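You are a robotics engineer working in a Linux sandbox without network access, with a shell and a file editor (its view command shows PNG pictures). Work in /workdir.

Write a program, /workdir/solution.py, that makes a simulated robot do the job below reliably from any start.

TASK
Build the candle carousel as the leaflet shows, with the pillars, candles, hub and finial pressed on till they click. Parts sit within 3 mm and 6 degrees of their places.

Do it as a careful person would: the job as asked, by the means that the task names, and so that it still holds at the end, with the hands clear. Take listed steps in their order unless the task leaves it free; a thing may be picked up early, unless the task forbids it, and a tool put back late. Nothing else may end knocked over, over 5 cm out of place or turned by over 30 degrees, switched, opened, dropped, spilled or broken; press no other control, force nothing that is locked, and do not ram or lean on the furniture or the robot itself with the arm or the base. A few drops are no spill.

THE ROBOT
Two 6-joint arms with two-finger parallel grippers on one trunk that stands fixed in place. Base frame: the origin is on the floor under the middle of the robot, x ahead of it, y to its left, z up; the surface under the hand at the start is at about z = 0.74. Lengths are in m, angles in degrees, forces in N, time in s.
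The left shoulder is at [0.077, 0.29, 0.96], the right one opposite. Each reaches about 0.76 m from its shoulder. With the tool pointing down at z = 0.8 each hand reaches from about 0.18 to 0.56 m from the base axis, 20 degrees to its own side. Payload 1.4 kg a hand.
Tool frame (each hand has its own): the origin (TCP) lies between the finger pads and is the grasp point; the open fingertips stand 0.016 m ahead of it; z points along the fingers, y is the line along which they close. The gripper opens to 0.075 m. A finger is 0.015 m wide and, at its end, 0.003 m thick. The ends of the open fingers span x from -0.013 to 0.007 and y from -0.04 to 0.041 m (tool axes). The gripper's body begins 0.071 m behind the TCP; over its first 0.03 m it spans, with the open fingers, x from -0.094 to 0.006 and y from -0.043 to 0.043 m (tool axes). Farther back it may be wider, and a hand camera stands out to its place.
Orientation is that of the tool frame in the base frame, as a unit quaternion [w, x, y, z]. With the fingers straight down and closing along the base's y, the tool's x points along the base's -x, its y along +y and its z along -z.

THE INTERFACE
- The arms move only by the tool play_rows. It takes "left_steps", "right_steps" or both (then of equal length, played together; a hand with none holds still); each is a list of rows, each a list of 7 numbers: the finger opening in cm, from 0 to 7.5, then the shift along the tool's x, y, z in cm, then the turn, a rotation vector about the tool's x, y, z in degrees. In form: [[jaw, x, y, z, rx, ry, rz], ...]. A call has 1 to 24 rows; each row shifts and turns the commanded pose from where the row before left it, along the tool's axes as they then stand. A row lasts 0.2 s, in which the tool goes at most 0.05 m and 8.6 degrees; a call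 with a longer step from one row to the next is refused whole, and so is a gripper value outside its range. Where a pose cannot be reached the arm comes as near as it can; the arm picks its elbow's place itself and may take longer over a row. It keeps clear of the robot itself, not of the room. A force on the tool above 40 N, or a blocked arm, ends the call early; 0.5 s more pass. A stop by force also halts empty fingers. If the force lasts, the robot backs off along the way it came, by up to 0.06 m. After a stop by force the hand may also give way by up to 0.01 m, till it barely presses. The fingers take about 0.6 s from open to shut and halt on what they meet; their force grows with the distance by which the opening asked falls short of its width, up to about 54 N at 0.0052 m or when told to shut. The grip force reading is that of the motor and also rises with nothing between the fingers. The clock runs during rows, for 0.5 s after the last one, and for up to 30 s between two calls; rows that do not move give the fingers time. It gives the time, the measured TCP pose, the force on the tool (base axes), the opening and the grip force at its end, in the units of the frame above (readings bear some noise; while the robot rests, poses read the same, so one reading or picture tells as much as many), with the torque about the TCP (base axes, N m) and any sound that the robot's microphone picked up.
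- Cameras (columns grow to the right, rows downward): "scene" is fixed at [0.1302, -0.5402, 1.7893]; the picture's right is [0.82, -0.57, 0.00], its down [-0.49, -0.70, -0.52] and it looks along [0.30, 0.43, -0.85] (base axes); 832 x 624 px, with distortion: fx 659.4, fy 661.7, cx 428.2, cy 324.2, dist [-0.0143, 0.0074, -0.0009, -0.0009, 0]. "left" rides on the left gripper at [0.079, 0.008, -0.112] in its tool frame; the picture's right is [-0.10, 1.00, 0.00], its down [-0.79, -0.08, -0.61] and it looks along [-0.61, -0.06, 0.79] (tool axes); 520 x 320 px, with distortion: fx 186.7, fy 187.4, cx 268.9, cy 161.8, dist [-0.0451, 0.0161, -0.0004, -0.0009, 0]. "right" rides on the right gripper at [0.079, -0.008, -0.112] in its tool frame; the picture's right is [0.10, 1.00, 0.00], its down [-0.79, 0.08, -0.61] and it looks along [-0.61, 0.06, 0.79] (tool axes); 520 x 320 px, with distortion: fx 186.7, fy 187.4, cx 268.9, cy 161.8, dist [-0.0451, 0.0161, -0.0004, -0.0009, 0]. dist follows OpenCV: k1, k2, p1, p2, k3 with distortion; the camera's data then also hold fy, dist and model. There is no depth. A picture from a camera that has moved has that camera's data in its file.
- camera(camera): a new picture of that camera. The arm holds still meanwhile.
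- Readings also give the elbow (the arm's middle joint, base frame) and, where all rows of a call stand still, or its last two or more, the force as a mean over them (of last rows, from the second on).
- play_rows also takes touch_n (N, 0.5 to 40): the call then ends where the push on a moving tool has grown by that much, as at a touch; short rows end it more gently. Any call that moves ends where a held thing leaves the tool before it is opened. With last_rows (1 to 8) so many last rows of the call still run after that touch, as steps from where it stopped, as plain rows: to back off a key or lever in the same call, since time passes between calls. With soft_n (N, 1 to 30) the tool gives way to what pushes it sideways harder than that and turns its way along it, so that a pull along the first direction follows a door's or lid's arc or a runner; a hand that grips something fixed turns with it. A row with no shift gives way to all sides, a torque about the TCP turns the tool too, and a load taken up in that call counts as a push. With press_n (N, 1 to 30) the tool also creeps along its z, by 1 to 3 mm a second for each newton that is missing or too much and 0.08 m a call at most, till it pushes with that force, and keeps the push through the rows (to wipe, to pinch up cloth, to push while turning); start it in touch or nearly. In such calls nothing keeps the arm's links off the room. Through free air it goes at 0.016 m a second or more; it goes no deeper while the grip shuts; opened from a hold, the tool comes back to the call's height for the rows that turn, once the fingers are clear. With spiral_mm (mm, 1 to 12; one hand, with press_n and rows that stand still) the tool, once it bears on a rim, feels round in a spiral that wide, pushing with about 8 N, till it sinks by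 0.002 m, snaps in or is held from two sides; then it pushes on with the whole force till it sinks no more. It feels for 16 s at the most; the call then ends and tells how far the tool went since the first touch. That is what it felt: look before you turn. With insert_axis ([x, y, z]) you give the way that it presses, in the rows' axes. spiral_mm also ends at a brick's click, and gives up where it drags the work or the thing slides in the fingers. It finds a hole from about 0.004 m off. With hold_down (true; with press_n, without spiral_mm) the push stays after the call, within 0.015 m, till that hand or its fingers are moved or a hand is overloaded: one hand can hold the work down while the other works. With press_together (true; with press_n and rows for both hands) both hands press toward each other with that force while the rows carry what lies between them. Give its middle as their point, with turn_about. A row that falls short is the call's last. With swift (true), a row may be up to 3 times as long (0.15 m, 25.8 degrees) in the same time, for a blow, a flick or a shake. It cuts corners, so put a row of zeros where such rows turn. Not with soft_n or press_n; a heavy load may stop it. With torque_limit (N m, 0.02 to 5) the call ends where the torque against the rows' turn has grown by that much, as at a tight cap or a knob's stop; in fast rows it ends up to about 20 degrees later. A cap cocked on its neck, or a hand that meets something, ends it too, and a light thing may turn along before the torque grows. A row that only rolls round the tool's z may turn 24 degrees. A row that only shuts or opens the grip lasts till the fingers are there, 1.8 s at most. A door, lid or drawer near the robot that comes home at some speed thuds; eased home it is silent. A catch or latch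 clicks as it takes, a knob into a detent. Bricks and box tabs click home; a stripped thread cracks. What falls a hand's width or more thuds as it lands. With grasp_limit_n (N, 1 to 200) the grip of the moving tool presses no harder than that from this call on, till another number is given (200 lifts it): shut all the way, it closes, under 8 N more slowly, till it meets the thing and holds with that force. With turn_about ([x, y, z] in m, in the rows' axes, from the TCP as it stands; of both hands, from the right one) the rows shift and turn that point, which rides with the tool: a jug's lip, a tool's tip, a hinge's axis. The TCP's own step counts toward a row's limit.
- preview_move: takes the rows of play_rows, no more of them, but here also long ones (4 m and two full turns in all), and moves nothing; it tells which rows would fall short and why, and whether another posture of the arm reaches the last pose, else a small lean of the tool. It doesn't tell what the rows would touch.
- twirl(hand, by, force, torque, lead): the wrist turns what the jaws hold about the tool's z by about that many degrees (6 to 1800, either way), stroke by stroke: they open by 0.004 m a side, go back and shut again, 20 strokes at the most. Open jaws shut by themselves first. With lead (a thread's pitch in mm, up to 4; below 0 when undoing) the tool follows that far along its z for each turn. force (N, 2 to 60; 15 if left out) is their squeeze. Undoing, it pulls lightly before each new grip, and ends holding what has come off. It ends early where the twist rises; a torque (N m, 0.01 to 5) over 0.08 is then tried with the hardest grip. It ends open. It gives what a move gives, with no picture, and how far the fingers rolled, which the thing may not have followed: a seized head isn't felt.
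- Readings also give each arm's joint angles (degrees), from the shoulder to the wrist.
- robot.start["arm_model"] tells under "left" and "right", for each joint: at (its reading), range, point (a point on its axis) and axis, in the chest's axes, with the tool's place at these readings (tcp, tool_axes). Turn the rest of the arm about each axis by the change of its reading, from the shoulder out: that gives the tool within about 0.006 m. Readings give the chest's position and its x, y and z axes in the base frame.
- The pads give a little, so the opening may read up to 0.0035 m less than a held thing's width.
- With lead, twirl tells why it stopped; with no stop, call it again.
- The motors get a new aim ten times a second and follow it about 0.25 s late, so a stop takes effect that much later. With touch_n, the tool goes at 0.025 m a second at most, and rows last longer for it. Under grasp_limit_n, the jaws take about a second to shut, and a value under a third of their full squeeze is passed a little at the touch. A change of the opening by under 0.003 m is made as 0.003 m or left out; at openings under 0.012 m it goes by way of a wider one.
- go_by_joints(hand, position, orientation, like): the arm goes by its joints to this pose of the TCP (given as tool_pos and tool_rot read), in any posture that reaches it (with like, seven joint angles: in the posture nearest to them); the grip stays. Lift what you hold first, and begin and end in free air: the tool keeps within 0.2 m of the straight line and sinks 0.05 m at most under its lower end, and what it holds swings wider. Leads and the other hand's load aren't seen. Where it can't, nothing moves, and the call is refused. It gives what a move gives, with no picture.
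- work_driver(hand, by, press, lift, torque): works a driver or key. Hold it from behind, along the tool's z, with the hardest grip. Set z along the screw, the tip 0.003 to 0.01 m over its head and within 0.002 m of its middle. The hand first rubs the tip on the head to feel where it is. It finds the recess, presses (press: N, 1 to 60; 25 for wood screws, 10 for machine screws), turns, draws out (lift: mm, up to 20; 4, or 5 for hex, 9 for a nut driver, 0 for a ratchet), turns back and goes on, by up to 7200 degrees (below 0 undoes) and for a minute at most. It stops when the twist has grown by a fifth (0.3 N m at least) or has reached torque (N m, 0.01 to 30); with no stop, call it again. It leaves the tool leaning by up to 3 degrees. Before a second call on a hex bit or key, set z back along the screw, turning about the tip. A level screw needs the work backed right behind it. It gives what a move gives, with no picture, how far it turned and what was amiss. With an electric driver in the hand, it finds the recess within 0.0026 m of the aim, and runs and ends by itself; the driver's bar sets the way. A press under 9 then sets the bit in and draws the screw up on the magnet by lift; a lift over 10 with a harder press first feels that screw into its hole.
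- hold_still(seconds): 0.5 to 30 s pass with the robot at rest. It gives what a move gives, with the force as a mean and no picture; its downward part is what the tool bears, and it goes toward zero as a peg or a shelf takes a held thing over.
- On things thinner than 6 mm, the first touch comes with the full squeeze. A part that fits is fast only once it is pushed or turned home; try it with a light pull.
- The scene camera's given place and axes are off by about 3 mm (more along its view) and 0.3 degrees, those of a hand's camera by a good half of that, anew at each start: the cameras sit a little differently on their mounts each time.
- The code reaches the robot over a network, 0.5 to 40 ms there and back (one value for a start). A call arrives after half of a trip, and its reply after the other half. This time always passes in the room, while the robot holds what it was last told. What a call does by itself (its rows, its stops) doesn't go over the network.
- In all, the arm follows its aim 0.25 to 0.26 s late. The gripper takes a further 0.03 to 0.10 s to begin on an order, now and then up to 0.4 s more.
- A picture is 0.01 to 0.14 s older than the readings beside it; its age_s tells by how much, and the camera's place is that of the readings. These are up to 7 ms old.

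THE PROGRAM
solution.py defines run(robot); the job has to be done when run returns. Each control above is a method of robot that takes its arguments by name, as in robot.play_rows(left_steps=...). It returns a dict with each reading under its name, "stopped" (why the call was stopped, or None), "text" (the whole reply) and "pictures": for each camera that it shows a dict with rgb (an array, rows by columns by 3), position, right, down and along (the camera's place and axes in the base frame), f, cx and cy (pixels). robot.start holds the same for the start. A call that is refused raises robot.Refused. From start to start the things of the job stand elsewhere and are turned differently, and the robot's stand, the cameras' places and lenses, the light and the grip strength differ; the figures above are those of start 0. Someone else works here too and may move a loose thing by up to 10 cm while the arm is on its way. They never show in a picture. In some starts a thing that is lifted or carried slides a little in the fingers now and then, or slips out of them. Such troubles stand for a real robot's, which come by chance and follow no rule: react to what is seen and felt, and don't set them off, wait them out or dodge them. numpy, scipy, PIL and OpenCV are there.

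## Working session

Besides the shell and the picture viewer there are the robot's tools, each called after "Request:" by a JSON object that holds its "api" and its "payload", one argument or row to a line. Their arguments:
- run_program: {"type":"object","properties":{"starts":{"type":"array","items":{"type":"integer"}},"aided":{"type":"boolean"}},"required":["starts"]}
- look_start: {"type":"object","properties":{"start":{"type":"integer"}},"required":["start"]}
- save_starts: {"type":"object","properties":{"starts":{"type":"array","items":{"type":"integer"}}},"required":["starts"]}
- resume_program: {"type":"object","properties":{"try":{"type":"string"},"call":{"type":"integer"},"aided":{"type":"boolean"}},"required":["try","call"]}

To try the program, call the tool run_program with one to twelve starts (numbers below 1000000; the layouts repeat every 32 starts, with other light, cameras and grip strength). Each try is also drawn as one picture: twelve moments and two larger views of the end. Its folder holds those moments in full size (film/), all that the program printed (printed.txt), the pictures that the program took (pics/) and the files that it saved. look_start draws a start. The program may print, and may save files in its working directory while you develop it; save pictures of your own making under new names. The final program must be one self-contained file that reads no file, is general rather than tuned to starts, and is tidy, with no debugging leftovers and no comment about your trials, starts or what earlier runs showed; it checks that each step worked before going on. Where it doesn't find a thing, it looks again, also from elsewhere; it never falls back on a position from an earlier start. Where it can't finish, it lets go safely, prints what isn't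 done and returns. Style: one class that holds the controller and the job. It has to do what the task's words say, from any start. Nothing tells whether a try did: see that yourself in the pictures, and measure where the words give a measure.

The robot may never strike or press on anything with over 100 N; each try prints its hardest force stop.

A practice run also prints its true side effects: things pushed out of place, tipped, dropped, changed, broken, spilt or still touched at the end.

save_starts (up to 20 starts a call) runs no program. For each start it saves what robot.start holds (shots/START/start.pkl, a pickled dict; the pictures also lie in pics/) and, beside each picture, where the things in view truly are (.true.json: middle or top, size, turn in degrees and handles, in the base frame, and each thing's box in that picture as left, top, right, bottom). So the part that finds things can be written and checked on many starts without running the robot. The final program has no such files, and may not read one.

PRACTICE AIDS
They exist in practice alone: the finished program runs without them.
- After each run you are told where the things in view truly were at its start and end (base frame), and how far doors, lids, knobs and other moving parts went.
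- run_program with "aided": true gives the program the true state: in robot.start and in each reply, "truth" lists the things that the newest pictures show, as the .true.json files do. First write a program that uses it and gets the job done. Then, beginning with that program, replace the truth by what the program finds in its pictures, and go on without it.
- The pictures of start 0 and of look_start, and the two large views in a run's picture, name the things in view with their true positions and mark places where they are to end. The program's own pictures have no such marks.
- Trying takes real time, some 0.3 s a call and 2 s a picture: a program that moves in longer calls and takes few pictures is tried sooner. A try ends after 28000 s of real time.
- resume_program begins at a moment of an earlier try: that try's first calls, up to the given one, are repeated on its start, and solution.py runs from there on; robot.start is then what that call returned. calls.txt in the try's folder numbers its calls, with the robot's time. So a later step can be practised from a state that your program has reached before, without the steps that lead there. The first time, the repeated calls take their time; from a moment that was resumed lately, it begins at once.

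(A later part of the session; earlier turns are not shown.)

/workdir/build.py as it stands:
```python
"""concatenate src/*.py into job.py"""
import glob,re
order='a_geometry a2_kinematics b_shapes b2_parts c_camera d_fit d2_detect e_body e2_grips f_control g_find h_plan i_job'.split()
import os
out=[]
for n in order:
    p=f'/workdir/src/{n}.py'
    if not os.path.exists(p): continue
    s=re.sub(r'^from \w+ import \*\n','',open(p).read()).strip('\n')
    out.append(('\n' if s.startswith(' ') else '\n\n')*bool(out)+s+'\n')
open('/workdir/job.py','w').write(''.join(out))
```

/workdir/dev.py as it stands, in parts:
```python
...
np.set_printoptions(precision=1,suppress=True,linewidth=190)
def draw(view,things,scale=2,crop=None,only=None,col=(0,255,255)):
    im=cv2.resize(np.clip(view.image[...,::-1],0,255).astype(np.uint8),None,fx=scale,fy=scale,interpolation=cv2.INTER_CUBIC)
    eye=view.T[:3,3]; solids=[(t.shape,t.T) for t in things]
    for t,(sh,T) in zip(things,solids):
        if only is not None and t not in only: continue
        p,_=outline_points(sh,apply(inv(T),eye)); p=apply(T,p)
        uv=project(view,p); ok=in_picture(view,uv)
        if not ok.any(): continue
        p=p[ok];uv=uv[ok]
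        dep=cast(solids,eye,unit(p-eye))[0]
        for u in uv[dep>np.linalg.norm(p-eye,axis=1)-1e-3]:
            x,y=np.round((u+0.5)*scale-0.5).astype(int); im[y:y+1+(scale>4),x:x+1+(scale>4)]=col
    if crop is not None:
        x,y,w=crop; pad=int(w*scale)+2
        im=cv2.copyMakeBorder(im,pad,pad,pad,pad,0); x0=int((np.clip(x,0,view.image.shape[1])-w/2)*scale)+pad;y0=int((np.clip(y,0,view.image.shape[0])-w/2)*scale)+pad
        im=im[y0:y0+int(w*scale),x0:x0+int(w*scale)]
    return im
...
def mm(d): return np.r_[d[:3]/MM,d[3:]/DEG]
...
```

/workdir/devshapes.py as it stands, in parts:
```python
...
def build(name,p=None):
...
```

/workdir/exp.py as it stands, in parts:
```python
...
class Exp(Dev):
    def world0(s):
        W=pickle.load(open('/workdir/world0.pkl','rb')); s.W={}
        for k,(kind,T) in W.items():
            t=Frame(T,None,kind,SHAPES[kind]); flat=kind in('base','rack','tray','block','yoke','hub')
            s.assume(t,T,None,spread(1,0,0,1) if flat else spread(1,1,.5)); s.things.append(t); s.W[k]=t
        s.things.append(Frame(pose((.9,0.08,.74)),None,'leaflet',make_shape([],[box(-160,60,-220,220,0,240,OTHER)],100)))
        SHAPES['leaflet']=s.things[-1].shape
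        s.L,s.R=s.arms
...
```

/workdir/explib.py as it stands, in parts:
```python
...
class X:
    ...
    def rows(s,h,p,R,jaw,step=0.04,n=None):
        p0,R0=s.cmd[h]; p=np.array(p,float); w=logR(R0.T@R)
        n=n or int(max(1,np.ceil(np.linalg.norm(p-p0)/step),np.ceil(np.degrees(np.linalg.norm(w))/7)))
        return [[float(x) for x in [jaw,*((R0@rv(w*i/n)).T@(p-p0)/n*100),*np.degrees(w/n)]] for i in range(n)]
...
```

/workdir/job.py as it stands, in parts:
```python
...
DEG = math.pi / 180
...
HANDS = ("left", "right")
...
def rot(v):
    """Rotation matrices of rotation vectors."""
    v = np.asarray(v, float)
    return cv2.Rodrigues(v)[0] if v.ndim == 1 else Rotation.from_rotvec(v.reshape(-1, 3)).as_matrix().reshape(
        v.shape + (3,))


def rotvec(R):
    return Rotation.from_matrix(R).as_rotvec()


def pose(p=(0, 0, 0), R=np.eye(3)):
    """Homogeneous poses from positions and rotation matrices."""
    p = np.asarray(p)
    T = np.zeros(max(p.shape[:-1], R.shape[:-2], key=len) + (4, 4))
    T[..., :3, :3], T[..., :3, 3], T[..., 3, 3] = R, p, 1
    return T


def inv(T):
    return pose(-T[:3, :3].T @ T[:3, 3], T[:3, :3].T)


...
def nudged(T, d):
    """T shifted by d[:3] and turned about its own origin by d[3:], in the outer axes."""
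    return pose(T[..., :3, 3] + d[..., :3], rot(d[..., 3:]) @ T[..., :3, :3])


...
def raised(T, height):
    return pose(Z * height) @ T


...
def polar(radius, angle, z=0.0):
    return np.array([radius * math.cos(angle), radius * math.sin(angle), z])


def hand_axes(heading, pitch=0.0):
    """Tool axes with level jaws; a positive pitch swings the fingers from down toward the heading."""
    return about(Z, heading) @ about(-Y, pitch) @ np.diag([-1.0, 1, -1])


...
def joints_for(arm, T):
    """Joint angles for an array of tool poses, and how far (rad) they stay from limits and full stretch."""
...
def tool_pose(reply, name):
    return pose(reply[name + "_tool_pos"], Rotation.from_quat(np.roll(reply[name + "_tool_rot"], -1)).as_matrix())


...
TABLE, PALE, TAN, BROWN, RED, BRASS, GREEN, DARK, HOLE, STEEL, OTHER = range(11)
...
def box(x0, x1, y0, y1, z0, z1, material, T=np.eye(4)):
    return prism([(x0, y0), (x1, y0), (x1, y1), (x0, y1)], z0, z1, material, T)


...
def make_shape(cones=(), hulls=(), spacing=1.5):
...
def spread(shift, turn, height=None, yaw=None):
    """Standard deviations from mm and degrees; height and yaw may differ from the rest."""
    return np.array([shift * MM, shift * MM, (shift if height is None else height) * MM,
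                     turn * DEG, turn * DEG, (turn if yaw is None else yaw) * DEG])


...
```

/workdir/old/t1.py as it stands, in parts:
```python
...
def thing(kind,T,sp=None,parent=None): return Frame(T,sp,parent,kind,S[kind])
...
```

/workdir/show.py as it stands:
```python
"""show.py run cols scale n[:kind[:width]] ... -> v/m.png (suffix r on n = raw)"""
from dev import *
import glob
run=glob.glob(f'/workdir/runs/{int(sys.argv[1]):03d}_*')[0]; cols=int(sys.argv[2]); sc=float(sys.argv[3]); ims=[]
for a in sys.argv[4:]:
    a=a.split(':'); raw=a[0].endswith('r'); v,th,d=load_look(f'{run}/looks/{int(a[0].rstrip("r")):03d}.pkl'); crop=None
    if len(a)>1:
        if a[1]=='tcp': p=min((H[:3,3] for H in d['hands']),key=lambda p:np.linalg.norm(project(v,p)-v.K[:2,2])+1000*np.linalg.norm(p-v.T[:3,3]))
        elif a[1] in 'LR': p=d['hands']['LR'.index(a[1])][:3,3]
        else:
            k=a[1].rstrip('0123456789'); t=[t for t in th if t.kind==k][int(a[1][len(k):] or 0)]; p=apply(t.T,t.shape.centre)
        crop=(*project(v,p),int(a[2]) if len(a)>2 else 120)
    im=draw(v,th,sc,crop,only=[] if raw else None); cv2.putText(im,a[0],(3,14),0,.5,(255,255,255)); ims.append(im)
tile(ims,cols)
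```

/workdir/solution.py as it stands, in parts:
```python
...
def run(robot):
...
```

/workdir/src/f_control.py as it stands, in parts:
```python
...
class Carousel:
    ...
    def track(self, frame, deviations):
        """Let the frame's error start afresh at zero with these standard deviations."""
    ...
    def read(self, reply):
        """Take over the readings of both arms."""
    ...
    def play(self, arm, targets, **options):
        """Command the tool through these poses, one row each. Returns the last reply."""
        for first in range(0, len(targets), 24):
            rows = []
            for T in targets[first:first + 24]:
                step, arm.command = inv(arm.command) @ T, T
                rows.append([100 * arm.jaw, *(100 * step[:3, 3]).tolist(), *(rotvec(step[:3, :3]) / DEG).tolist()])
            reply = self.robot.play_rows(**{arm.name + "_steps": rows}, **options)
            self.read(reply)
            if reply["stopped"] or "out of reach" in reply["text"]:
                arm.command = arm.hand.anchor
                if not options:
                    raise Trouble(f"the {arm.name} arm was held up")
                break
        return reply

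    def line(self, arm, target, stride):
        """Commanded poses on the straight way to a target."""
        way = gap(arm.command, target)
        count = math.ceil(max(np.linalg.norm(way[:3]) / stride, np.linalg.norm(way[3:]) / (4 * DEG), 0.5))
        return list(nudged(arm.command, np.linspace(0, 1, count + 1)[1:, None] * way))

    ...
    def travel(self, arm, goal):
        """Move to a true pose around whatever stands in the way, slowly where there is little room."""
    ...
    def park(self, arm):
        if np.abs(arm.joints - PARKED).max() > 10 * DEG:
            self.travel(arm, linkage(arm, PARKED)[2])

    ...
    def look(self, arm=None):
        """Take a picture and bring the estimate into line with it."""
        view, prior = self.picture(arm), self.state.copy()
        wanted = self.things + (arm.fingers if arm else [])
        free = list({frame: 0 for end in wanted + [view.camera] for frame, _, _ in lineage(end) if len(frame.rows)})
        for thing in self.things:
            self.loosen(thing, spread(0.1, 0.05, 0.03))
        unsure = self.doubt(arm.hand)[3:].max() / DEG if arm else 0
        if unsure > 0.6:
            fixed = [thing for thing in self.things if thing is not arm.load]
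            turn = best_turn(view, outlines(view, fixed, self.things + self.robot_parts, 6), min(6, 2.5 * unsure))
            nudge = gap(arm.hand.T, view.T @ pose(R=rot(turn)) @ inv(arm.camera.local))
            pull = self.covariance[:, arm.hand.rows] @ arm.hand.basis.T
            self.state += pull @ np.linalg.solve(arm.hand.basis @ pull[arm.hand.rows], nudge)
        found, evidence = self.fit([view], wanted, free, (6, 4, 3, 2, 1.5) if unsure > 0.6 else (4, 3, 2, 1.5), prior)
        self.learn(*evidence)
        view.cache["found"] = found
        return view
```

```bash
cd /workdir; python3 - <<'E'
p='/workdir/exp.py'; s=open(p).read()
s=s.replace("SHAPES['leaflet']=s.things[-1].shape","s.track(s.things[-1],spread(0,0))")
s=s.replace("make_shape([],[box(-160,60,-220,220,0,240,OTHER)],100)","SHAPES['leaflet']")
open(p,'w').write(s)
p='/workdir/dev.py'; s=open(p).read()
s=s.replace("def draw(","SHAPES.setdefault('leaflet',make_shape([],[box(-160,60,-220,220,0,240,OTHER)],100))\ndef draw(",1)
open(p,'w').write(s)
p='/workdir/src/f_control.py'; s=open(p).read()
s=s.replace("wanted = self.things + (arm.fingers if arm else [])","wanted = [thing for thing in self.things if thing.kind != \"leaflet\"] + (arm.fingers if arm else [])")
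s=s.replace("fixed = [thing for thing in self.things if thing is not arm.load]","fixed = [thing for thing in wanted if thing.parent is not arm.hand]")
open(p,'w').write(s)
E
cat > mock.py <<'E'
"""kinematic stand-in for the robot: catches crashes before a real run. Pictures are blank."""
import pickle,sys,os,copy; sys.path.insert(0,'/workdir')
from job import *
from types import SimpleNamespace as NS
class Mock:
    class Refused(Exception): pass
    def __init__(s,n=0):
        s.start=pickle.load(open(f'/workdir/shots/{n}/start.pkl','rb')); s.r={k:v for k,v in s.start.items() if k!='pictures'}
        s.cmd={h:tool_pose(s.start,h) for h in HANDS}; s.arm={h:NS(name=h,foot=np.add(s.start['chest position'],s.start['arm_model'][h]['point'][0])) for h in HANDS}
        s.r['text']=''; s.calls=0
    def play_rows(s,left_steps=None,right_steps=None,**o):
        s.calls+=1
        for h,rows in(('left',left_steps),('right',right_steps)):
            if not rows: continue
            assert 1<=len(rows)<=24
            for r in rows:
                assert np.linalg.norm(r[1:4])<=5 and np.linalg.norm(r[4:])<=8.6 and 0<=r[0]<=7.5,r
                s.cmd[h]=s.cmd[h]@pose(np.array(r[1:4])/100,rot(np.array(r[4:])*DEG))
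                q,room=joints_for(s.arm[h],s.cmd[h])
                if room<-3*DEG: print('mock: out of range',h,q/DEG)
            s.r[h+'_tool_pos']=s.cmd[h][:3,3].tolist(); s.r[h+'_tool_rot']=np.roll(Rotation.from_matrix(s.cmd[h][:3,:3]).as_quat(),1).tolist()
            s.r[h+'_joint angles']=np.insert(q/DEG,2,0).tolist(); s.r[h+'_opening']=max(r[0]/100,.012); n=len(rows)
        s.r['t']+=.5+.2*n
        return dict(s.r)
    def hold_still(s,seconds): return dict(s.r)
    def camera(s,camera): return dict(pictures={camera:s.start['pictures'][camera]|dict(rgb=np.full_like(s.start['pictures'][camera]['rgb'],100))})
if __name__=='__main__':
    import solution,time; os.makedirs('/tmp/mock',exist_ok=True); os.chdir('/tmp/mock'); t=time.time(); m=Mock(int(sys.argv[1]) if len(sys.argv)>1 else 0); solution.run(m); print('mock ok',m.calls,m.r['t'],time.time()-t)
E
python3 build.py; python3 mock.py
```

```text
mock ok 29 63.50000000000001 19.433433771133423
```

Request:
{"api": "run_program", "payload": {
  "starts": [0],
  "aided": true
}}

```text
start 0: the program ran to its end; ended at 89 s after 72 calls; force stops 0; side effects: none; picture: runs/013_start0/film.png
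truly, at the start (base frame, m): carousel base middle [0.504, 0.101, 0.756], turned -93.0 degrees; turntable middle [0.311, -0.35, 0.83], turned -70.0 degrees; fir tree middle [0.485, -0.121, 0.771], turned -172.0 degrees; fir tree middle [0.272, 0.006, 0.771], turned 43.0 degrees; fir tree middle [0.299, -0.045, 0.771], turned -175.0 degrees; three-armed yoke middle [0.622, -0.37, 0.752], turned -167.0 degrees; vane middle [0.405, 0.566, 0.747], turned 64.0 degrees; vane middle [0.381, 0.321, 0.752], turned 61.0 degrees; vane middle [0.593, 0.293, 0.747], turned 10.0 degrees; vane middle [0.642, 0.541, 0.747], turned -177.0 degrees; vane middle [0.54, 0.39, 0.767], turned 0.0 degrees; vane middle [0.705, 0.375, 0.747], turned -95.0 degrees; pillar middle [0.428, -0.088, 0.825], turned -92.0 degrees; candle middle [0.373, -0.086, 0.783], turned -92.0 degrees; pillar middle [0.426, -0.14, 0.825], turned -92.0 degrees; candle middle [0.371, -0.138, 0.783], turned -92.0 degrees
truly, at the end (base frame, m): carousel base middle [0.504, 0.102, 0.756], turned -93.0 degrees; turntable middle [0.311, -0.35, 0.83], turned -70.0 degrees; fir tree middle [0.485, -0.121, 0.771], turned -172.0 degrees; fir tree middle [0.272, 0.006, 0.771], turned 43.0 degrees; fir tree middle [0.299, -0.045, 0.771], turned -175.0 degrees; three-armed yoke middle [0.622, -0.37, 0.752], turned -167.0 degrees; vane middle [0.405, 0.566, 0.747], turned 64.0 degrees; vane middle [0.381, 0.321, 0.752], turned 61.0 degrees; vane middle [0.593, 0.293, 0.747], turned 10.0 degrees; vane middle [0.642, 0.541, 0.747], turned -177.0 degrees; vane middle [0.54, 0.39, 0.767], turned 0.0 degrees; vane middle [0.705, 0.375, 0.747], turned -95.0 degrees; pillar middle [0.417, -0.019, 0.768], turned -40.0 degrees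; candle middle [0.371, -0.089, 0.783], turned -93.0 degrees; pillar middle [0.425, -0.14, 0.825], turned -92.0 degrees; candle middle [0.37, -0.138, 0.783], turned -92.0 degrees
```

```bash
cd /workdir; cut -c1-200 $(ls -d runs/* | tail -1)/log.txt
```

```text
[4]  play l 17  at [ 258.5  582.3 1159.2] lag [ 0.2 -0.8 -2.7 -0.8  0.4 -0.1] F [0.0, -0.1, -0.4] w 75.1 
[4] LOOK 1 scene moved [-0.9 -0.2  1.3  0.5  0.1 -0.2] 1.90s base 0.42/218 rack 0.93/254 pill 0.91/21 cand 0.77/26 pill 0.78/47 cand 0.79/24 pill 0.78/44 cand 0.74/24 tree 0.96/26 tree 0.96/27 tree 0.
[7]  play r 8  at [ 399.8 -149.1  999. ] lag [-0.2  0.9 -1.   0.2  0.1 -0.3] F [0.2, 1.4, 2.2] w 75.1 
[7] LOOK 2 right moved [-1.1  5.6  3.7  1.6 -3.   2.9] 3.17s base 0.74/312 rack 0.96/59 pill 0.86/89 cand 0.91/33 pill 0.74/90 pill 0.81/92 tree 0.92/12 yoke 0.86/292 tray 0.85/225 vane 0.94/51 hub 0.
[11]  play r 12  at [ 421.7 -297.6  982. ] lag [ 1.7  2.3  1.9  0.1 -0.5  0.5] F [2.9, 0.2, 1.7] w 75.1 
[11] LOOK 3 right moved [-1.4 -1.9 -0.8  0.3 -0.2  0.1] 1.41s base 0.50/33 rack 0.86/17 pill 0.77/54 pill 0.76/113 tree 0.83/32 yoke 0.90/169 turn 0.87/30 bloc 0.96/75 fing 0.68/99 fing 0.84/113
[15]  play r 17  at [ 450.1 -101.9  990.8] lag [-0.1 -2.   0.7 -0.1  0.1 -0.7] F [-8.1, -2.9, -3.8] w 75.1 
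[15] LOOK 4 right moved [ 1.4 -3.1 -1.9  0.2 -0.2 -0.4] 1.33s base 0.76/339 rack 0.86/16 pill 0.88/109 cand 0.81/21 pill 0.55/38 tree 0.94/34 tree 0.79/21 tray 0.78/127 vane 0.85/37 hub 0.73/103 vane 
[18]  play r 9  at [400.5  -0.1 998.6] lag [ 0.6 -0.5 -1.6 -0.1  0.1  0.3] F [1.6, 0.3, -1.9] w 75.1 
[18] LOOK 5 right moved [ 1.  -0.3 -0.1 -0.1 -0.1  0. ] 1.34s base 0.79/202 tray 0.81/331 vane 0.93/56 vane 0.84/43 vane 0.98/74 vane 0.95/56 vane 0.88/47 vane 0.95/47 fing 0.76/103 fing 0.76/84
[18] err [-0.4 -0.5 -0.  -2.5  1.4 -2.7  0.  -0.   0.4  1.9] [ 1.   0.8 -0.2] [-9.5  0.8 -2.8] mount [-0.7  0.1 -0.5  0.2  0.  -0.2]
[23]  play r 21  at [ 258.3 -585.2 1157.6] lag [ 0.1 -2.2 -4.2  0.5  0.3  0. ] F [0.2, 0.7, -1.9] w 75.1 
[27]  play l 17  at [ 399.7  151.  1000.9] lag [-0.3  1.   0.9  0.2 -0.2  0.1] F [-6.7, 2.6, -3.3] w 75.1 
[27] LOOK 6 left moved [-0.2 -0.6  0.7  0.7 -1.5 -1.8] 1.76s base 0.81/438 rack 0.95/216 pill 0.73/71 cand 0.82/29 pill 0.70/68 cand 0.87/24 pill 0.59/77 cand 0.79/24 tree 0.93/24 tree 0.70/38 yoke 0.
[31]  play l 12  at [421.1 298.9 980.1] lag [ 1.  -1.1  0.1  0.1  0.  -0.5] F [5.7, -0.9, 3.0] w 75.1 
[31] LOOK 7 left moved [-0.9 -0.7 -0.5 -0.5  0.1 -0.4] 1.41s base 0.81/354 tray 0.82/295 vane 0.95/71 vane 0.98/70 vane 1.00/53 vane 0.98/66 vane 0.97/49 vane 0.96/65 fing 0.77/113 fing 0.65/63
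[35]  play l 17  at [450.3 103.  990.5] lag [ 0.2  2.9  0.5  0.5 -0.1  0.6] F [-2.2, 0.9, -1.2] w 75.1 
[35] LOOK 8 left moved [ 0.8  1.1 -2.1  0.   0.2  0.1] 1.17s base 0.82/199 rack 0.95/158 pill 0.65/33 cand 0.88/25 pill 0.61/14 cand 0.68/19 cand 0.76/18 tree 0.88/23 tree 0.82/37 tree 0.78/30 yoke 0.
[38]  play l 9  at [401.9  -0.1 997.8] lag [ 1.9  0.  -2.4  0.2  0.3 -0.1] F [2.1, -1.1, -0.2] w 75.1 
[38] LOOK 9 left moved [ 0.3 -0.5 -0.4  0.5 -0.2 -0.1] 1.51s rack 0.75/21 pill 0.86/109 pill 0.86/102 cand 0.94/18 pill 0.88/108 cand 0.95/38 tree 0.84/31 yoke 0.90/102 turn 0.79/240 bloc 0.87/94 fing
[38] err [ 0.1 -0.1 -0.1 -0.8  0.2  2.2  0.1 -0.   0.6  1.9] [ 1.3 -0.3 -0.3] [-3.1 -2.1 -1.2] mount [-2.3  1.2  2.  -0.2  0.   0.1]
[43]  play l 21  at [ 258.1  583.9 1161. ] lag [-0.4  0.6 -0.8  0.2 -0.1  0.1] F [3.7, 2.2, 3.6] w 75.1 
[43] best [0.3 0.3] [0. 0.] 40
[48]  play r 24  at [425.8 -89.9 872.9] lag [ 1.3 -0.7  2.5  0.2 -0.4  0. ] F [0.2, 0.5, 4.0] w 29.7 
[48] LOOK 10 right moved [-1.5 -1.5  1.3  0.1 -0.   0.1] 1.96s base 0.83/495 rack 0.87/37 pill 0.81/114 cand 0.76/50 pill 0.72/184 pill 0.74/213 tree 0.90/44 yoke 0.86/278 tray 0.83/118 vane 0.70/79 v
[50]  play r 5  at [425.2 -89.4 840.2] lag [ 0.6 -0.4  2.   0.1 -0.2  0.3] F [0.0, -0.3, 0.8] w 29.7 
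[51]  play r 1  at [424.2 -89.4 835.1] lag [ 0.1 -0.8  0.8 -0.1  0.1 -0. ] F [2.4, 0.7, 0.6] w 29.7 
[51] LOOK 11 right moved [ 0.4 -1.2 -0.7 -0.1 -0.1 -0.1] 1.22s base 0.78/478 rack 0.88/55 pill 0.75/91 cand 0.84/100 pill 0.58/125 cand 0.82/73 pill 0.68/235 cand 0.72/31 tree 0.74/48 yoke 0.87/251 tr
[52]  play r 1  at [424.4 -90.4 833.9] lag [-0.  -2.2 -0.4 -0.2  0.2 -0.1] F [0.3, -1.2, 0.5] w 29.7 
[53]  play r 1  at [424.3 -87.8 835. ] lag [-0.3 -0.9 -0.5 -0.2  0.2 -0.1] F [-3.0, -2.7, 0.4] w 29.7 
[54]  play r 1  at [424.6 -88.4 835.3] lag [-0.4 -0.3 -0.4 -0.2  0.2 -0.2] F [1.6, 0.6, -1.3] w 29.7 
[54] before grip [ 0.  -0.7  0.   0.  -0.1  0.1]
[55]  play r 1  at [424.4 -88.2 835.1] lag [-0.6 -0.1 -0.6 -0.3  0.2 -0.2] F [0.1, -0.3, 0.8] w 15.7 
[56]  play r 5  at [420.9 -90.3 870.3] lag [-3.4 -2.5 -4.8 -0.3  0.4  0. ] F [0.1, -0.9, -1.9] w 15.7 
[56] LOOK 12 right moved [ 0.2  0.1  0.1 -0.1  0.1 -0. ] 1.37s base 0.82/491 rack 0.82/66 pill 0.79/101 cand 0.81/59 pill 0.65/194 cand 0.82/19 pill 0.73/203 tree 0.89/44 yoke 0.87/276 tray 0.84/118 v
[56]    load [ 0.2 -0.6 -0.6  0.3  0.4 -0.3] +- [0.7 0.4 1.6 0.7 1.2 0.8]
[59]  play r 8  at [461.5  36.6 866.1] lag [-1.3 -2.8 -0.5 -0.3 -0.  -0.5] F [-3.8, -4.0, -0.9] w 15.7 
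[59] LOOK 13 right moved [ 1.  -0.3 -0.8  0.  -0.  -0.1] 1.22s base 0.75/481 pill 0.53/109 tray 0.84/284 vane 0.78/54 vane 0.81/37 vane 1.00/79 vane 0.97/60 vane 0.83/32 vane 0.88/19 fing 0.45/63 fing
[59]    load [ 0.3 -0.5 -0.9  0.3  0.5 -0.2] +- [0.6 0.3 1.5 0.7 1.2 0.8]
[61]  play r 3  at [463.1  39.  848.5] lag [ 0.2  0.1  2.  -0.1 -0.1 -0.3] F [0.4, -0.2, 2.1] w 15.7 
[61]  play r 1  at [462.8  38.7 846.8] lag [-0.1 -0.1  2.7 -0.1 -0.1 -0.4] F [-0.6, 0.3, 0.5] w 15.7 
[61] LOOK 14 right moved [-0.2  0.1 -0.1 -0.1 -0.   0. ] 0.94s base 0.78/501 pill 0.56/108 tray 0.83/253 vane 0.79/60 vane 0.76/35 vane 0.97/73 vane 0.95/57 vane 0.85/20 fing 0.46/61 fing 0.17/64
[61]    load [ 0.2 -0.4 -0.8  0.2  0.3 -0.2] +- [0.5 0.3 1.3 0.7 1.  0.8]
[61] tip [ 0.1 -0.4  5.2]
[61] observe 1.4582091878111099
[67]  play l 21  at [359.2 141.8 843.6] lag [ 0.6  1.6  0.2 -0.1 -0.1  0.3] F [4.2, 1.6, 0.7] w 75.1 
[67] LOOK 15 left moved [ 0.1  1.1  1.1 -0.1  0.   0.2] 1.97s base 0.73/407 rack 0.83/135 pill 0.62/61 cand 0.91/41 pill 0.46/75 cand 0.80/26 pill 0.34/57 cand 0.83/21 tree 0.90/18 tree 0.49/63 tree 0
[67] tip by L [-0.4 -0.2  4.5] [-0.  -0.3 -0.1  0.2  0.1 -0.2]
[67] LOOK 16 right moved [-0.   0.  -0.1 -0.   0.   0. ] 1.43s base 0.78/505 pill 0.56/107 tray 0.82/251 vane 0.82/58 vane 0.68/33 vane 0.96/71 vane 0.93/57 vane 0.86/20 fing 0.45/61 fing 0.17/65
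[67]    load [-0.  -0.2 -0.2  0.2  0.1 -0.1] +- [0.3 0.3 0.5 0.7 0.6 0.8]
[68]  play r 1  at [461.4  38.7 842.5] lag [-1.9  0.1 -0.3 -0.1  0.3 -0.2] F [-7.1, -4.8, -1.1] w 15.7 
[69]  play r 1  at [464.1  39.2 845.5] lag [-1.2  0.9  0.7  0.1  0.1 -0.2] F [-2.1, -1.7, 0.9] w 15.7 
[70]  play r 1  at [464.   39.3 845.4] lag [-0.5  1.7  1.1  0.4  0.1 -0.1] F [0.4, 1.2, 0.2] w 15.7 
[71]  play r 1  at [462.7  37.9 843.9] lag [-1.   1.2  0.1  0.1  0.5 -0. ] F [-2.7, -2.5, 0.5] w 15.7 
[71]  play r 1  at [463.   38.1 844.2] lag [-1.5  0.7 -0.5 -0.   0.5 -0. ] F [-5.2, -3.9, -0.5] w 15.7 
[72]  play r 1  at [463.2  39.5 844.8] lag [-1.7  1.4 -0.5  0.   0.5  0. ] F [-2.4, -2.1, 0.9] w 15.7 
[72] LOOK 17 left moved [-0.1 -0.2  0.2 -0.   0.  -0.1] 1.73s base 0.73/400 rack 0.85/133 pill 0.60/63 cand 0.83/40 pill 0.48/73 cand 0.80/26 pill 0.31/57 cand 0.86/21 tree 0.94/18 tree 0.44/62 tree 0
[72] LOOK 18 right moved [-0.6  0.5  0.2  0.   0.1  0.2] 1.28s base 0.78/493 pill 0.55/108 tray 0.84/249 vane 0.82/60 vane 0.61/32 vane 0.97/71 vane 0.95/53 vane 0.86/21 fing 0.44/61 fing 0.20/66
[72]    load [-0.1 -0.1 -0.2  0.2  0.1 -0.1] +- [0.3 0.3 0.4 0.7 0.5 0.8]
[72] tip [-1.5 -1.1  3.1]
[74]  play r 2  at [463.9  41.1 843.1] lag [-0.6  2.4  1.5  0.3  0.1  0.1] F [1.0, 0.0, 0.1] w 15.7 
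[74] tip by reading [-2.9  0.6  1.2]
[74] LOOK 19 left moved [ 0. -0. -0. -0.  0. -0.] 1.18s base 0.72/397 rack 0.82/135 pill 0.65/61 cand 0.83/40 pill 0.48/71 cand 0.79/26 pill 0.35/56 cand 0.87/21 tree 0.89/19 tree 0.50/60 tree 0.45/47
[74] LOOK 20 right moved [-0.1  0.2 -0.1  0.   0.  -0. ] 1.26s base 0.76/495 pill 0.56/108 tray 0.83/252 vane 0.90/58 vane 0.68/34 vane 0.98/80 vane 0.95/55 vane 0.83/21 fing 0.43/61 fing 0.20/64
[74]    load [-0.1 -0.  -0.3  0.2  0.1 -0.1] +- [0.3 0.3 0.5 0.8 0.5 0.9]
[74] tip [-2.9  0.4  0.9]
[76]  play r 2  at [464.   41.2 842.4] lag [-0.4  2.2  5.1  0.3  0.1  0.1] F [0.5, -0.4, 2.0] w 15.7 
[76] tip by reading [-2.8  0.6  0.5]
[76] LOOK 21 left moved [-0.  0. -0. -0.  0. -0.] 1.05s base 0.73/394 rack 0.83/134 pill 0.62/61 cand 0.84/41 pill 0.48/72 cand 0.82/26 pill 0.36/57 cand 0.86/21 tree 0.88/19 tree 0.53/62 tree 0.40/49
[76] LOOK 22 right moved [-0.1  0.3  0.2  0.  -0.   0. ] 1.36s base 0.77/495 pill 0.54/108 tray 0.83/250 vane 0.88/59 vane 0.66/34 vane 0.98/79 vane 0.97/55 vane 0.83/21 fing 0.43/60 fing 0.21/60
[76]    load [-0.  -0.  -0.4  0.2  0.1 -0.1] +- [0.3 0.3 0.5 0.8 0.5 1. ]
[76] tip [-3.   0.4  0.9]
[78]  play r 2  at [464.2  41.2 842.9] lag [-0.2  2.   9.2  0.4 -0.1 -0. ] F [1.9, 0.8, 4.3] w 15.7 
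[78] tip by reading [-2.9  0.9  1.1]
[78] LOOK 23 left moved [-0.  0.  0. -0.  0. -0.] 1.60s base 0.72/396 rack 0.82/134 pill 0.58/61 cand 0.84/42 pill 0.49/71 cand 0.84/26 pill 0.32/57 cand 0.86/21 tree 0.85/20 tree 0.49/62 tree 0.38/48
[78] LOOK 24 right moved [-0.2  0.3  0.2  0.   0.1  0.1] 1.34s base 0.77/495 pill 0.56/109 tray 0.83/250 vane 0.88/59 vane 0.68/34 vane 0.96/79 vane 0.95/56 vane 0.83/21 fing 0.42/61 fing 0.21/66
[78]    load [ 0.   0.1 -0.4  0.1  0.1 -0.1] +- [0.3 0.3 0.5 0.9 0.5 1. ]
[78] tip [-3.1  0.5  0.9]
[80]  play r 2  at [464.5  40.4 842.1] lag [ 0.4  0.9 12.5  0.5  0.   0. ] F [-7.2, -5.8, 6.1] w 15.7 
[80] tip by reading [-2.1  1.   0.2]
[80] LOOK 25 left moved [-0.  0. -0. -0.  0.  0.] 1.16s base 0.73/396 rack 0.80/134 pill 0.62/62 cand 0.84/42 pill 0.46/71 cand 0.87/26 pill 0.32/57 cand 0.86/21 tree 0.86/20 tree 0.51/63 tree 0.35/48
[80] LOOK 26 right moved [-0.7  0.9  0.4  0.  -0.2 -0. ] 1.42s base 0.77/497 pill 0.54/110 tray 0.84/249 vane 0.91/60 vane 0.68/34 vane 0.96/82 vane 0.94/54 vane 0.82/20 fing 0.45/61 fing 0.22/67
[80]    load [ 0.1  0.1 -0.4  0.1  0.2 -0.1] +- [0.3 0.3 0.5 1.  0.5 1.1]
[80] tip [-3.3  0.8  0.8]
[82]  play r 2  at [464.3  42.1 842.6] lag [ 0.5  1.4 16.3  0.5 -0.2 -0. ] F [-0.8, 0.8, 7.5] w 15.7 
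[82] tip by reading [-3.9  1.1  0.7]
[82] LOOK 27 left moved [-0.  0.  0. -0.  0.  0.] 1.02s base 0.72/398 rack 0.82/133 pill 0.60/61 cand 0.86/41 pill 0.48/70 cand 0.88/26 pill 0.33/57 cand 0.85/21 tree 0.83/19 tree 0.47/61 tree 0.34/48
[82] LOOK 28 right moved [ 0.1 -0.1  0.2  0.   0.   0. ] 1.38s base 0.78/495 pill 0.56/108 tray 0.82/252 vane 0.89/62 vane 0.71/32 vane 0.96/82 vane 0.94/54 vane 0.81/20 fing 0.43/63 fing 0.22/67
[82]    load [ 0.2  0.2 -0.5  0.   0.3 -0. ] +- [0.3 0.3 0.5 1.  0.5 1.2]
[82] tip [-3.6  0.9  0.8]
[83]  play r 2  at [463.7  44.2 842.5] lag [-0.2  3.6 20.1  0.6 -0.3  0.2] F [-1.7, -1.6, 10.7] w 15.7 
[83] tip by reading [-5.9  0.3  0.6]
[83] LOOK 29 left moved [-0.  0.  0. -0.  0.  0.] 1.70s base 0.72/396 rack 0.81/134 pill 0.62/61 cand 0.86/41 pill 0.51/71 cand 0.84/26 pill 0.34/57 cand 0.86/21 tree 0.89/19 tree 0.50/61 tree 0.31/48
[83] LOOK 30 right moved [ 1.5 -1.3  0.1  0.1 -0.1 -0.2] 1.40s base 0.77/496 pill 0.56/109 tray 0.84/250 vane 0.88/63 vane 0.74/33 vane 0.96/82 vane 0.95/54 vane 0.84/18 fing 0.46/60 fing 0.20/69
[83]    load [ 0.5  0.2 -0.7 -0.   0.3  0. ] +- [0.3 0.3 0.5 1.1 0.5 1.2]
[83] tip [-4.   1.4  0.8]
[85]  play r 2  at [466.1  41.6 842.9] lag [ 1.1  2.8 24.2  0.7 -0.5  0. ] F [-1.4, -2.7, 7.8] w 15.7 
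[85] tip by reading [-3.4  3.   0.9]
[85] LOOK 31 left moved [-0.  0. -0. -0.  0.  0.] 1.19s base 0.72/399 rack 0.82/133 pill 0.57/64 cand 0.88/41 pill 0.47/69 cand 0.88/26 pill 0.29/59 cand 0.88/21 tree 0.83/19 tree 0.50/61 tree 0.31/49
[85] LOOK 32 right moved [-0.7  0.9  0.3  0.   0.   0.1] 1.54s base 0.78/496 pill 0.55/110 tray 0.85/249 vane 0.88/64 vane 0.67/33 vane 0.97/82 vane 0.93/56 vane 0.84/18 fing 0.48/60 fing 0.21/71
[85]    load [ 0.7  0.3 -0.8 -0.1  0.4  0.1] +- [0.3 0.3 0.5 1.1 0.5 1.3]
[85] tip [-4.4  1.8  0.8]
[87]  play r 1  at [466.3  42.8 828.6] lag [ 1.8  3.2 10.1  0.7 -0.5  0. ] F [-0.6, -0.3, 1.6] w 34.6 
[89]  play r 5  at [443.1  21.8 863.3] lag [ 0.7  1.9 -2.8 -0.1  0.3 -0.1] F [5.9, 4.8, -0.5] w 34.6 
[89] LOOK 33 right moved [-0.1  1.1 -0.7 -0.1 -0.1  0.2] 1.55s base 0.76/510 pill 0.06/140 tray 0.84/203 vane 0.83/49 hub 0.84/75 vane 0.73/30 vane 0.95/66 vane 0.96/47 vane 0.89/26 vane 0.95/21 fing 
[89] LOOK 34 left moved [ 0.  0. -0. -0.  0.  0.] 1.10s base 0.70/394 rack 0.66/132 pill 0.03/102 cand 0.29/42 pill 0.45/69 cand 0.47/25 pill 0.30/58 cand 0.88/21 tree 0.45/20 tree 0.46/60 tree 0.32/4
[89] final [ -5.5   2.6 -13.2] 1.14526516131359
```

```bash
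cd /workdir; cat > solution.py <<'E'
import sys; sys.path.insert(0,'/workdir')
from exp import *
def run(robot):
    s=Exp(robot); s.world0(); R,L=s.R,s.L; s.verbose=False
    s.park(L); T=pose((.46,.04,.92),hand_axes(40*DEG,40*DEG)); s.travel(R,T); C=R.command
    B=rot(-Z*40*DEG)
    def lag(): return B@gap(R.command,R.hand.anchor)[:3]/MM
    def show(n,v): v=np.array(v); s.p(n,'mean',v.mean(0),'sd',v.std(0).round(2),'rad',v[:,0],'tan',v[:,1],'z',v[:,2])
    def rep(n,f,k=10):
        v=[]
        for i in range(k): f(); v.append(lag())
        show(n,v)
    rep('zero',lambda:s.play(R,[R.command]))
    rep('zero x5',lambda:s.play(R,[R.command]*5))
    rep('hold',lambda:s.read(robot.hold_still(seconds=1)),5)
    rep('0.05mm',lambda:s.play(R,[raised(R.command,-.00005)]))
    rep('0.3mm',lambda:s.play(R,[raised(R.command,-.0003)]))
    rep('1mm',lambda:s.play(R,[raised(R.command,-.001)]))
    for n in(1,4,12):
        def f(): s.play(R,s.line(R,raised(C,.015),.02)); s.play(R,s.line(R,C,.0151/n))
        rep(f'updown {n}',f)
    def f(): s.play(R,[raised(C,.012)]*2+[raised(C,h) for h in(.008,.005,.003,.0015,.0005,0)])
    rep('updown one call',f)
    def f(): s.play(R,[nudged(C,np.r_[polar(a,k*2.4,a*(-1)**k),0,0,0]) for k,a in enumerate(np.linspace(.004,0,10))])
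    rep('dither',f)
    rng=np.random.default_rng(0)
    def f(): s.play(R,[nudged(C,np.r_[rng.normal(0,.004,3),0,0,0])]); s.play(R,[C]+[C]*6)
    rep('random then wait',f)
E
python3 mock.py
```

```text
mock ok 152 192.00000000000009 0.5437839031219482
```

Request:
{"api": "run_program", "payload": {
  "starts": [0],
  "aided": true
}}

```text
start 0: the program ran to its end; ended at 206 s after 157 calls; force stops 0; side effects: none; picture: runs/014_start0/film.png
truly, at the start (base frame, m): carousel base middle [0.504, 0.101, 0.756], turned -93.0 degrees; turntable middle [0.311, -0.35, 0.83], turned -70.0 degrees; fir tree middle [0.485, -0.121, 0.771], turned -172.0 degrees; fir tree middle [0.272, 0.006, 0.771], turned 43.0 degrees; fir tree middle [0.299, -0.045, 0.771], turned -175.0 degrees; three-armed yoke middle [0.622, -0.37, 0.752], turned -167.0 degrees; vane middle [0.405, 0.566, 0.747], turned 64.0 degrees; vane middle [0.381, 0.321, 0.752], turned 61.0 degrees; vane middle [0.593, 0.293, 0.747], turned 10.0 degrees; vane middle [0.642, 0.541, 0.747], turned -177.0 degrees; vane middle [0.54, 0.39, 0.767], turned 0.0 degrees; vane middle [0.705, 0.375, 0.747], turned -95.0 degrees; pillar middle [0.428, -0.088, 0.825], turned -92.0 degrees; candle middle [0.373, -0.086, 0.783], turned -92.0 degrees; pillar middle [0.426, -0.14, 0.825], turned -92.0 degrees; candle middle [0.371, -0.138, 0.783], turned -92.0 degrees
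truly, at the end (base frame, m): carousel base middle [0.504, 0.101, 0.756], turned -93.0 degrees; turntable middle [0.311, -0.35, 0.83], turned -70.0 degrees; fir tree middle [0.485, -0.121, 0.771], turned -172.0 degrees; fir tree middle [0.272, 0.006, 0.771], turned 43.0 degrees; fir tree middle [0.299, -0.045, 0.771], turned -175.0 degrees; three-armed yoke middle [0.622, -0.37, 0.752], turned -167.0 degrees; vane middle [0.405, 0.566, 0.747], turned 64.0 degrees; vane middle [0.381, 0.321, 0.752], turned 61.0 degrees; vane middle [0.593, 0.293, 0.747], turned 10.0 degrees; vane middle [0.642, 0.541, 0.747], turned -177.0 degrees; vane middle [0.54, 0.39, 0.767], turned 0.0 degrees; vane middle [0.705, 0.375, 0.747], turned -95.0 degrees; pillar middle [0.428, -0.088, 0.825], turned -92.0 degrees; candle middle [0.373, -0.086, 0.783], turned -92.0 degrees; pillar middle [0.426, -0.14, 0.825], turned -92.0 degrees; candle middle [0.371, -0.138, 0.783], turned -92.0 degrees
```

```bash
cd /workdir; cut -c1-260 $(ls -d runs/* | tail -1)/log.txt
```

```text
[14] zero mean [-0.2 -0.7  2.3] sd [0.  0.1 0.1] rad [-0.1 -0.2 -0.2 -0.2 -0.2 -0.2 -0.2 -0.2 -0.2 -0.2] tan [-0.8 -0.8 -0.8 -0.8 -0.8 -0.6 -0.6 -0.6 -0.6 -0.6] z [2.4 2.4 2.3 2.3 2.3 2.2 2.2 2.2 2.1 2.1]
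[30] zero x5 mean [-0.3 -0.2  1.9] sd [0.1 0.1 0.2] rad [-0.3 -0.3 -0.3 -0.3 -0.3 -0.3 -0.4 -0.4 -0.4 -0.4] tan [-0.4 -0.3 -0.3 -0.3 -0.2 -0.1 -0.1 -0.1 -0.1 -0. ] z [2.1 2.1 2.  1.9 1.9 1.8 1.8 1.7 1.7 1.6]
[30] hold mean [-0.3  0.1  1.6] sd [0.  0.1 0.1] rad [-0.4 -0.3 -0.3 -0.4 -0.4] tan [0.1 0.1 0.1 0.2 0.2] z [1.6 1.6 1.5 1.5 1.4]
[45] 0.05mm mean [-0.4  0.3  1.6] sd [0.  0.1 0.1] rad [-0.4 -0.4 -0.4 -0.5 -0.5 -0.5 -0.5 -0.5 -0.4 -0.4] tan [0.2 0.2 0.2 0.3 0.3 0.3 0.3 0.3 0.3 0.3] z [1.5 1.5 1.6 1.6 1.6 1.6 1.7 1.7 1.7 1.7]
[52] 0.3mm mean [-0.1 -0.5  2.4] sd [0.4 0.4 0.5] rad [-0.5 -0.6 -0.6 -0.6  0.  -0.  -0.   0.3  0.3  0.3] tan [-0.5 -0.  -0.  -0.  -0.1 -0.8 -0.8 -1.2 -1.2 -0.7] z [1.3 1.8 2.1 2.4 2.1 2.3 2.5 2.6 2.9 3.2]
[59] 1mm mean [ 0.3 -0.5  3.8] sd [0.2 0.3 0.5] rad [ 0.2  0.5  0.5 -0.   0.2  0.4  0.5  0.2  0.3  0.5] tan [-0.4 -0.8 -0.3 -0.8 -0.8 -0.4 -0.4 -1.  -0.4  0.3] z [3.6 4.5 4.9 3.5 3.5 4.  3.5 3.4 3.7 3.3]
[74] updown 1 mean [ 0.7 -0.5  2.9] sd [0.5 0.7 1.4] rad [ 0.8  0.3  1.   0.6 -0.2  0.2  0.7  0.5  1.3  1.4] tan [-1.4 -1.7 -0.2 -1.   0.1 -0.  -0.4  0.8 -0.4 -0.9] z [1.3 2.  3.8 2.2 0.8 1.3 4.3 4.  4.4 4.1]
[95] updown 4 mean [ 0.3 -0.5  4. ] sd [0.7 0.6 1.4] rad [ 0.8 -0.6  0.6  0.8  0.  -1.  -0.4  0.5  1.1  0.7] tan [ 0.  -1.4 -0.5 -1.7 -0.5 -0.3 -0.1  0.3 -0.  -0.6] z [3.4 1.6 3.8 3.9 2.8 2.7 3.7 5.5 6.4 5.8]
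[132] updown 12 mean [-0.6  0.2  7.8] sd [0.8 0.6 1.5] rad [ 1.1  0.3  0.  -0.1 -1.  -0.7 -1.1 -1.8 -1.1 -1.2] tan [-0.8 -0.4 -0.1 -0.3  0.4  0.2  0.3  0.1  1.2  0.9] z [ 7.6  7.   6.5  6.5  6.3  7.4  8.   7.8  9.5 11.4]
[153] updown one call mean [-2.4  0.1  9.7] sd [0.4 0.2 0.8] rad [-2.3 -1.7 -2.4 -2.3 -2.4 -2.8 -2.2 -1.9 -2.7 -3. ] tan [ 0.1 -0.1  0.2 -0.1 -0.2  0.6  0.2  0.1 -0.1 -0.1] z [ 8.8 10.1  8.5  9.4  9.8  9.3 10.4 11.4  9.7  9.5]
[179] dither mean [-3.5 -1.2  6.1] sd [0.4 0.7 1. ] rad [-3.  -4.  -3.2 -3.1 -3.6 -4.2 -3.4 -3.9 -2.9 -3.8] tan [-0.1 -0.7 -0.3 -1.3 -1.1 -1.2 -1.6 -1.5 -2.1 -2.4] z [7.  5.9 7.3 7.  5.9 4.3 6.1 5.1 7.4 5.1]
[206] random then wait mean [-3.8 -1.9  6.3] sd [1.  1.2 2.4] rad [-3.6 -3.9 -3.9 -4.5 -3.3 -5.  -3.5 -2.7 -1.9 -5.8] tan [-2.6 -2.2 -2.  -1.4 -0.2 -0.5 -0.2 -3.7 -3.2 -2.5] z [ 6.3  6.3  2.3  9.5 10.5  7.6  3.2  5.3  6.   6. ]
```

```bash
cd /workdir; cat > solution.py <<'E'
import sys; sys.path.insert(0,'/workdir')
from exp import *
def run(robot):
    s=Exp(robot); s.world0(); R,L=s.R,s.L; s.verbose=False
    s.park(L); T=pose((.46,.04,.92),hand_axes(40*DEG,40*DEG)); s.travel(R,T)
    def raw(rows): s.read(robot.play_rows(right_steps=[[7.5]+list(r) for r in rows]))
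    def test(n,row,k=5):
        A=R.hand.anchor
        for i in range(k): raw([row]*24)
        d=inv(A)@R.hand.anchor; s.p(n,'asked',np.array(row)*24*k*[10,10,10,1,1,1],'got',d[:3,3]/MM,rotvec(d[:3,:3])/DEG)
    test('a',[0,.004,0,0,0,0],8); test('b',[0,-.016,0,0,0,0]); test('c',[0,.014,0,0,0,0]); test('d',[0,-.04,0,0,0,0],3); test('e',[0,0,0,0,0,.04]); test('f',[0,0,0,0,0,-.14],3)
    def cyc(n,calls,k):
        v=[]; A=R.hand.anchor
        for i in range(k):
            for c in calls: raw(c)
            v.append((inv(A)@R.hand.anchor)[:3,3]/MM)
        v=np.array(v); s.p(n,'x',v[:,0]);s.p(n,'y',v[:,1]);s.p(n,'z',v[:,2])
    up=[-1,0,-1.2,0,0,0]; dn=[.1,0,.12,0,0,0]
    cyc('1up10down',[[up],[dn]*10],20)
    cyc('1up1down',[[up],[[1,0,1.2,0,0,0]]],20)
    cyc('onecall',[[up]+[dn]*10],20)
E
python3 mock.py
```

```text
mock ok 131 306.49999999999915 0.524083137512207
```

Request:
{"api": "run_program", "payload": {
  "starts": [0],
  "aided": true
}}

```text
start 0: the program ran to its end; ended at 311 s after 131 calls; force stops 0; side effects: none; picture: runs/015_start0/film.png
truly, at the start (base frame, m): carousel base middle [0.504, 0.101, 0.756], turned -93.0 degrees; turntable middle [0.311, -0.35, 0.83], turned -70.0 degrees; fir tree middle [0.485, -0.121, 0.771], turned -172.0 degrees; fir tree middle [0.272, 0.006, 0.771], turned 43.0 degrees; fir tree middle [0.299, -0.045, 0.771], turned -175.0 degrees; three-armed yoke middle [0.622, -0.37, 0.752], turned -167.0 degrees; vane middle [0.405, 0.566, 0.747], turned 64.0 degrees; vane middle [0.381, 0.321, 0.752], turned 61.0 degrees; vane middle [0.593, 0.293, 0.747], turned 10.0 degrees; vane middle [0.642, 0.541, 0.747], turned -177.0 degrees; vane middle [0.54, 0.39, 0.767], turned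 0.0 degrees; vane middle [0.705, 0.375, 0.747], turned -95.0 degrees; pillar middle [0.428, -0.088, 0.825], turned -92.0 degrees; candle middle [0.373, -0.086, 0.783], turned -92.0 degrees; pillar middle [0.426, -0.14, 0.825], turned -92.0 degrees; candle middle [0.371, -0.138, 0.783], turned -92.0 degrees
truly, at the end (base frame, m): carousel base middle [0.504, 0.101, 0.756], turned -93.0 degrees; turntable middle [0.311, -0.35, 0.83], turned -70.0 degrees; fir tree middle [0.485, -0.121, 0.771], turned -172.0 degrees; fir tree middle [0.272, 0.006, 0.771], turned 43.0 degrees; fir tree middle [0.299, -0.045, 0.771], turned -175.0 degrees; three-armed yoke middle [0.622, -0.37, 0.752], turned -167.0 degrees; vane middle [0.405, 0.566, 0.747], turned 64.0 degrees; vane middle [0.381, 0.321, 0.752], turned 61.0 degrees; vane middle [0.593, 0.293, 0.747], turned 10.0 degrees; vane middle [0.642, 0.541, 0.747], turned -177.0 degrees; vane middle [0.54, 0.39, 0.767], turned 0.0 degrees; vane middle [0.705, 0.375, 0.747], turned -95.0 degrees; pillar middle [0.428, -0.088, 0.825], turned -92.0 degrees; candle middle [0.373, -0.086, 0.783], turned -92.0 degrees; pillar middle [0.426, -0.14, 0.825], turned -92.0 degrees; candle middle [0.371, -0.138, 0.783], turned -92.0 degrees
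```

```bash
cd /workdir; cut -c1-260 $(ls -d runs/* | tail -1)/log.txt; tail -3 $(ls -d runs/* | tail -1)/calls.txt | cut -c1-400
```

```text
[7] a asked [0.  7.7 0.  0.  0.  0. ] got [0.5 0.8 0.4] [-0.1 -0.  -0.1]
[7] b asked [  0.  -19.2   0.    0.    0.    0. ] got [  0.1 -23.    1.6] [ 0.2  0.1 -0.1]
[7] c asked [ 0.  16.8  0.   0.   0.   0. ] got [0.1 9.9 0. ] [-0.4 -0.1 -0.4]
[7] d asked [  0.  -28.8   0.    0.    0.    0. ] got [ -0.1 -27.1  -0.1] [0.3 0.1 0.3]
[7] e asked [0.  0.  0.  0.  0.  4.8] got [-0.7 -0.8 -0.1] [ 0.  -0.   4.3]
[7] f asked [  0.    0.    0.    0.    0.  -10.1] got [ 0.9 -0.6  0.9] [-0.3 -0.1 -9.3]
[7] 1up10down x [-1.1 -1.4 -2.5 -2.1 -2.6 -2.9 -1.6 -3.  -1.9 -3.  -2.4 -2.9  0.1 -3.6 -3.3 -2.7 -3.  -2.5 -2.7 -3.2]
[7] 1up10down y [ 0.6 -0.   0.6  0.6  0.3  0.2 -0.9  0.4  0.4  0.6 -0.4  1.1 -0.5  0.2 -0.1  0.8 -0.9 -0.2  0.6  0.4]
[7] 1up10down z [-2.3 -2.3 -2.9 -3.4 -3.5 -3.2 -2.6 -3.4 -3.1 -2.8 -2.8 -2.6 -1.8 -3.  -2.7 -2.9 -3.3 -3.5 -3.3 -2.9]
[7] 1up1down x [ 0.2 -1.9 -1.  -2.6 -1.   1.9  2.3  1.2 -0.6 -0.3  0.5  1.  -1.   0.7  0.5 -1.5 -1.   1.  -0.1  1.3]
[7] 1up1down y [ 0.5 -1.2 -0.9 -1.4  0.   0.2  1.3  0.2 -1.3 -0.3  0.2 -0.9  0.6  0.1 -0.2  1.3 -1.1 -0.8  0.3  1.7]
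[7] 1up1down z [ 0.6 -1.   0.  -0.3  0.6  1.4  1.4  0.4 -0.6  0.1 -0.   0.2 -0.2 -0.4 -0.6 -0.7 -0.2  0.4 -0.2  0.3]
[7] onecall x [-1.4 -1.  -1.4 -0.6 -1.2  1.6  0.7 -1.4 -1.4 -0.7 -0.9 -0.4  1.3 -2.   0.1  0.1 -0.   0.6 -0.3 -1. ]
[7] onecall y [-1.4 -1.8 -0.6 -1.8 -1.2 -1.8 -1.2 -1.8 -1.  -2.4 -0.8 -1.8 -1.3 -0.9 -1.4 -1.9 -1.3 -1.8 -0.5 -2. ]
[7] onecall z [-1.1 -0.8 -0.7 -0.5 -0.3  0.2 -0.4 -1.3 -1.  -0.1 -0.4 -0.8  0.1 -0.5  0.3  0.3  0.1  0.5  0.  -0.2]
129 306.0 s play_rows
130 308.7 s play_rows
131 311.4 s play_rows
```

```bash
cd /workdir
python3 - <<'E'
p='/workdir/src/f_control.py'; s=open(p).read()
s=s.replace('''                step, arm.command = inv(arm.command) @ T, T
                rows.append([100 * arm.jaw, *(100 * step[:3, 3]).tolist(), *(rotvec(step[:3, :3]) / DEG).tolist()])
''','''                step = inv(arm.command) @ T
                row = np.r_[100 * arm.jaw, 100 * step[:3, 3], rotvec(step[:3, :3]) / DEG].round(2)
                arm.command = arm.command @ pose(row[1:4] / 100, rot(row[4:] * DEG))
                rows.append(row.tolist())
''')
open(p,'w').write(s)
E
python3 build.py; python3 show.py 13 3 3.3 14r:tcp:200 14:tcp:200 11:tcp:200 15r:R:200 15:R:200 10:tcp:200
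```

```text
(no output)
```

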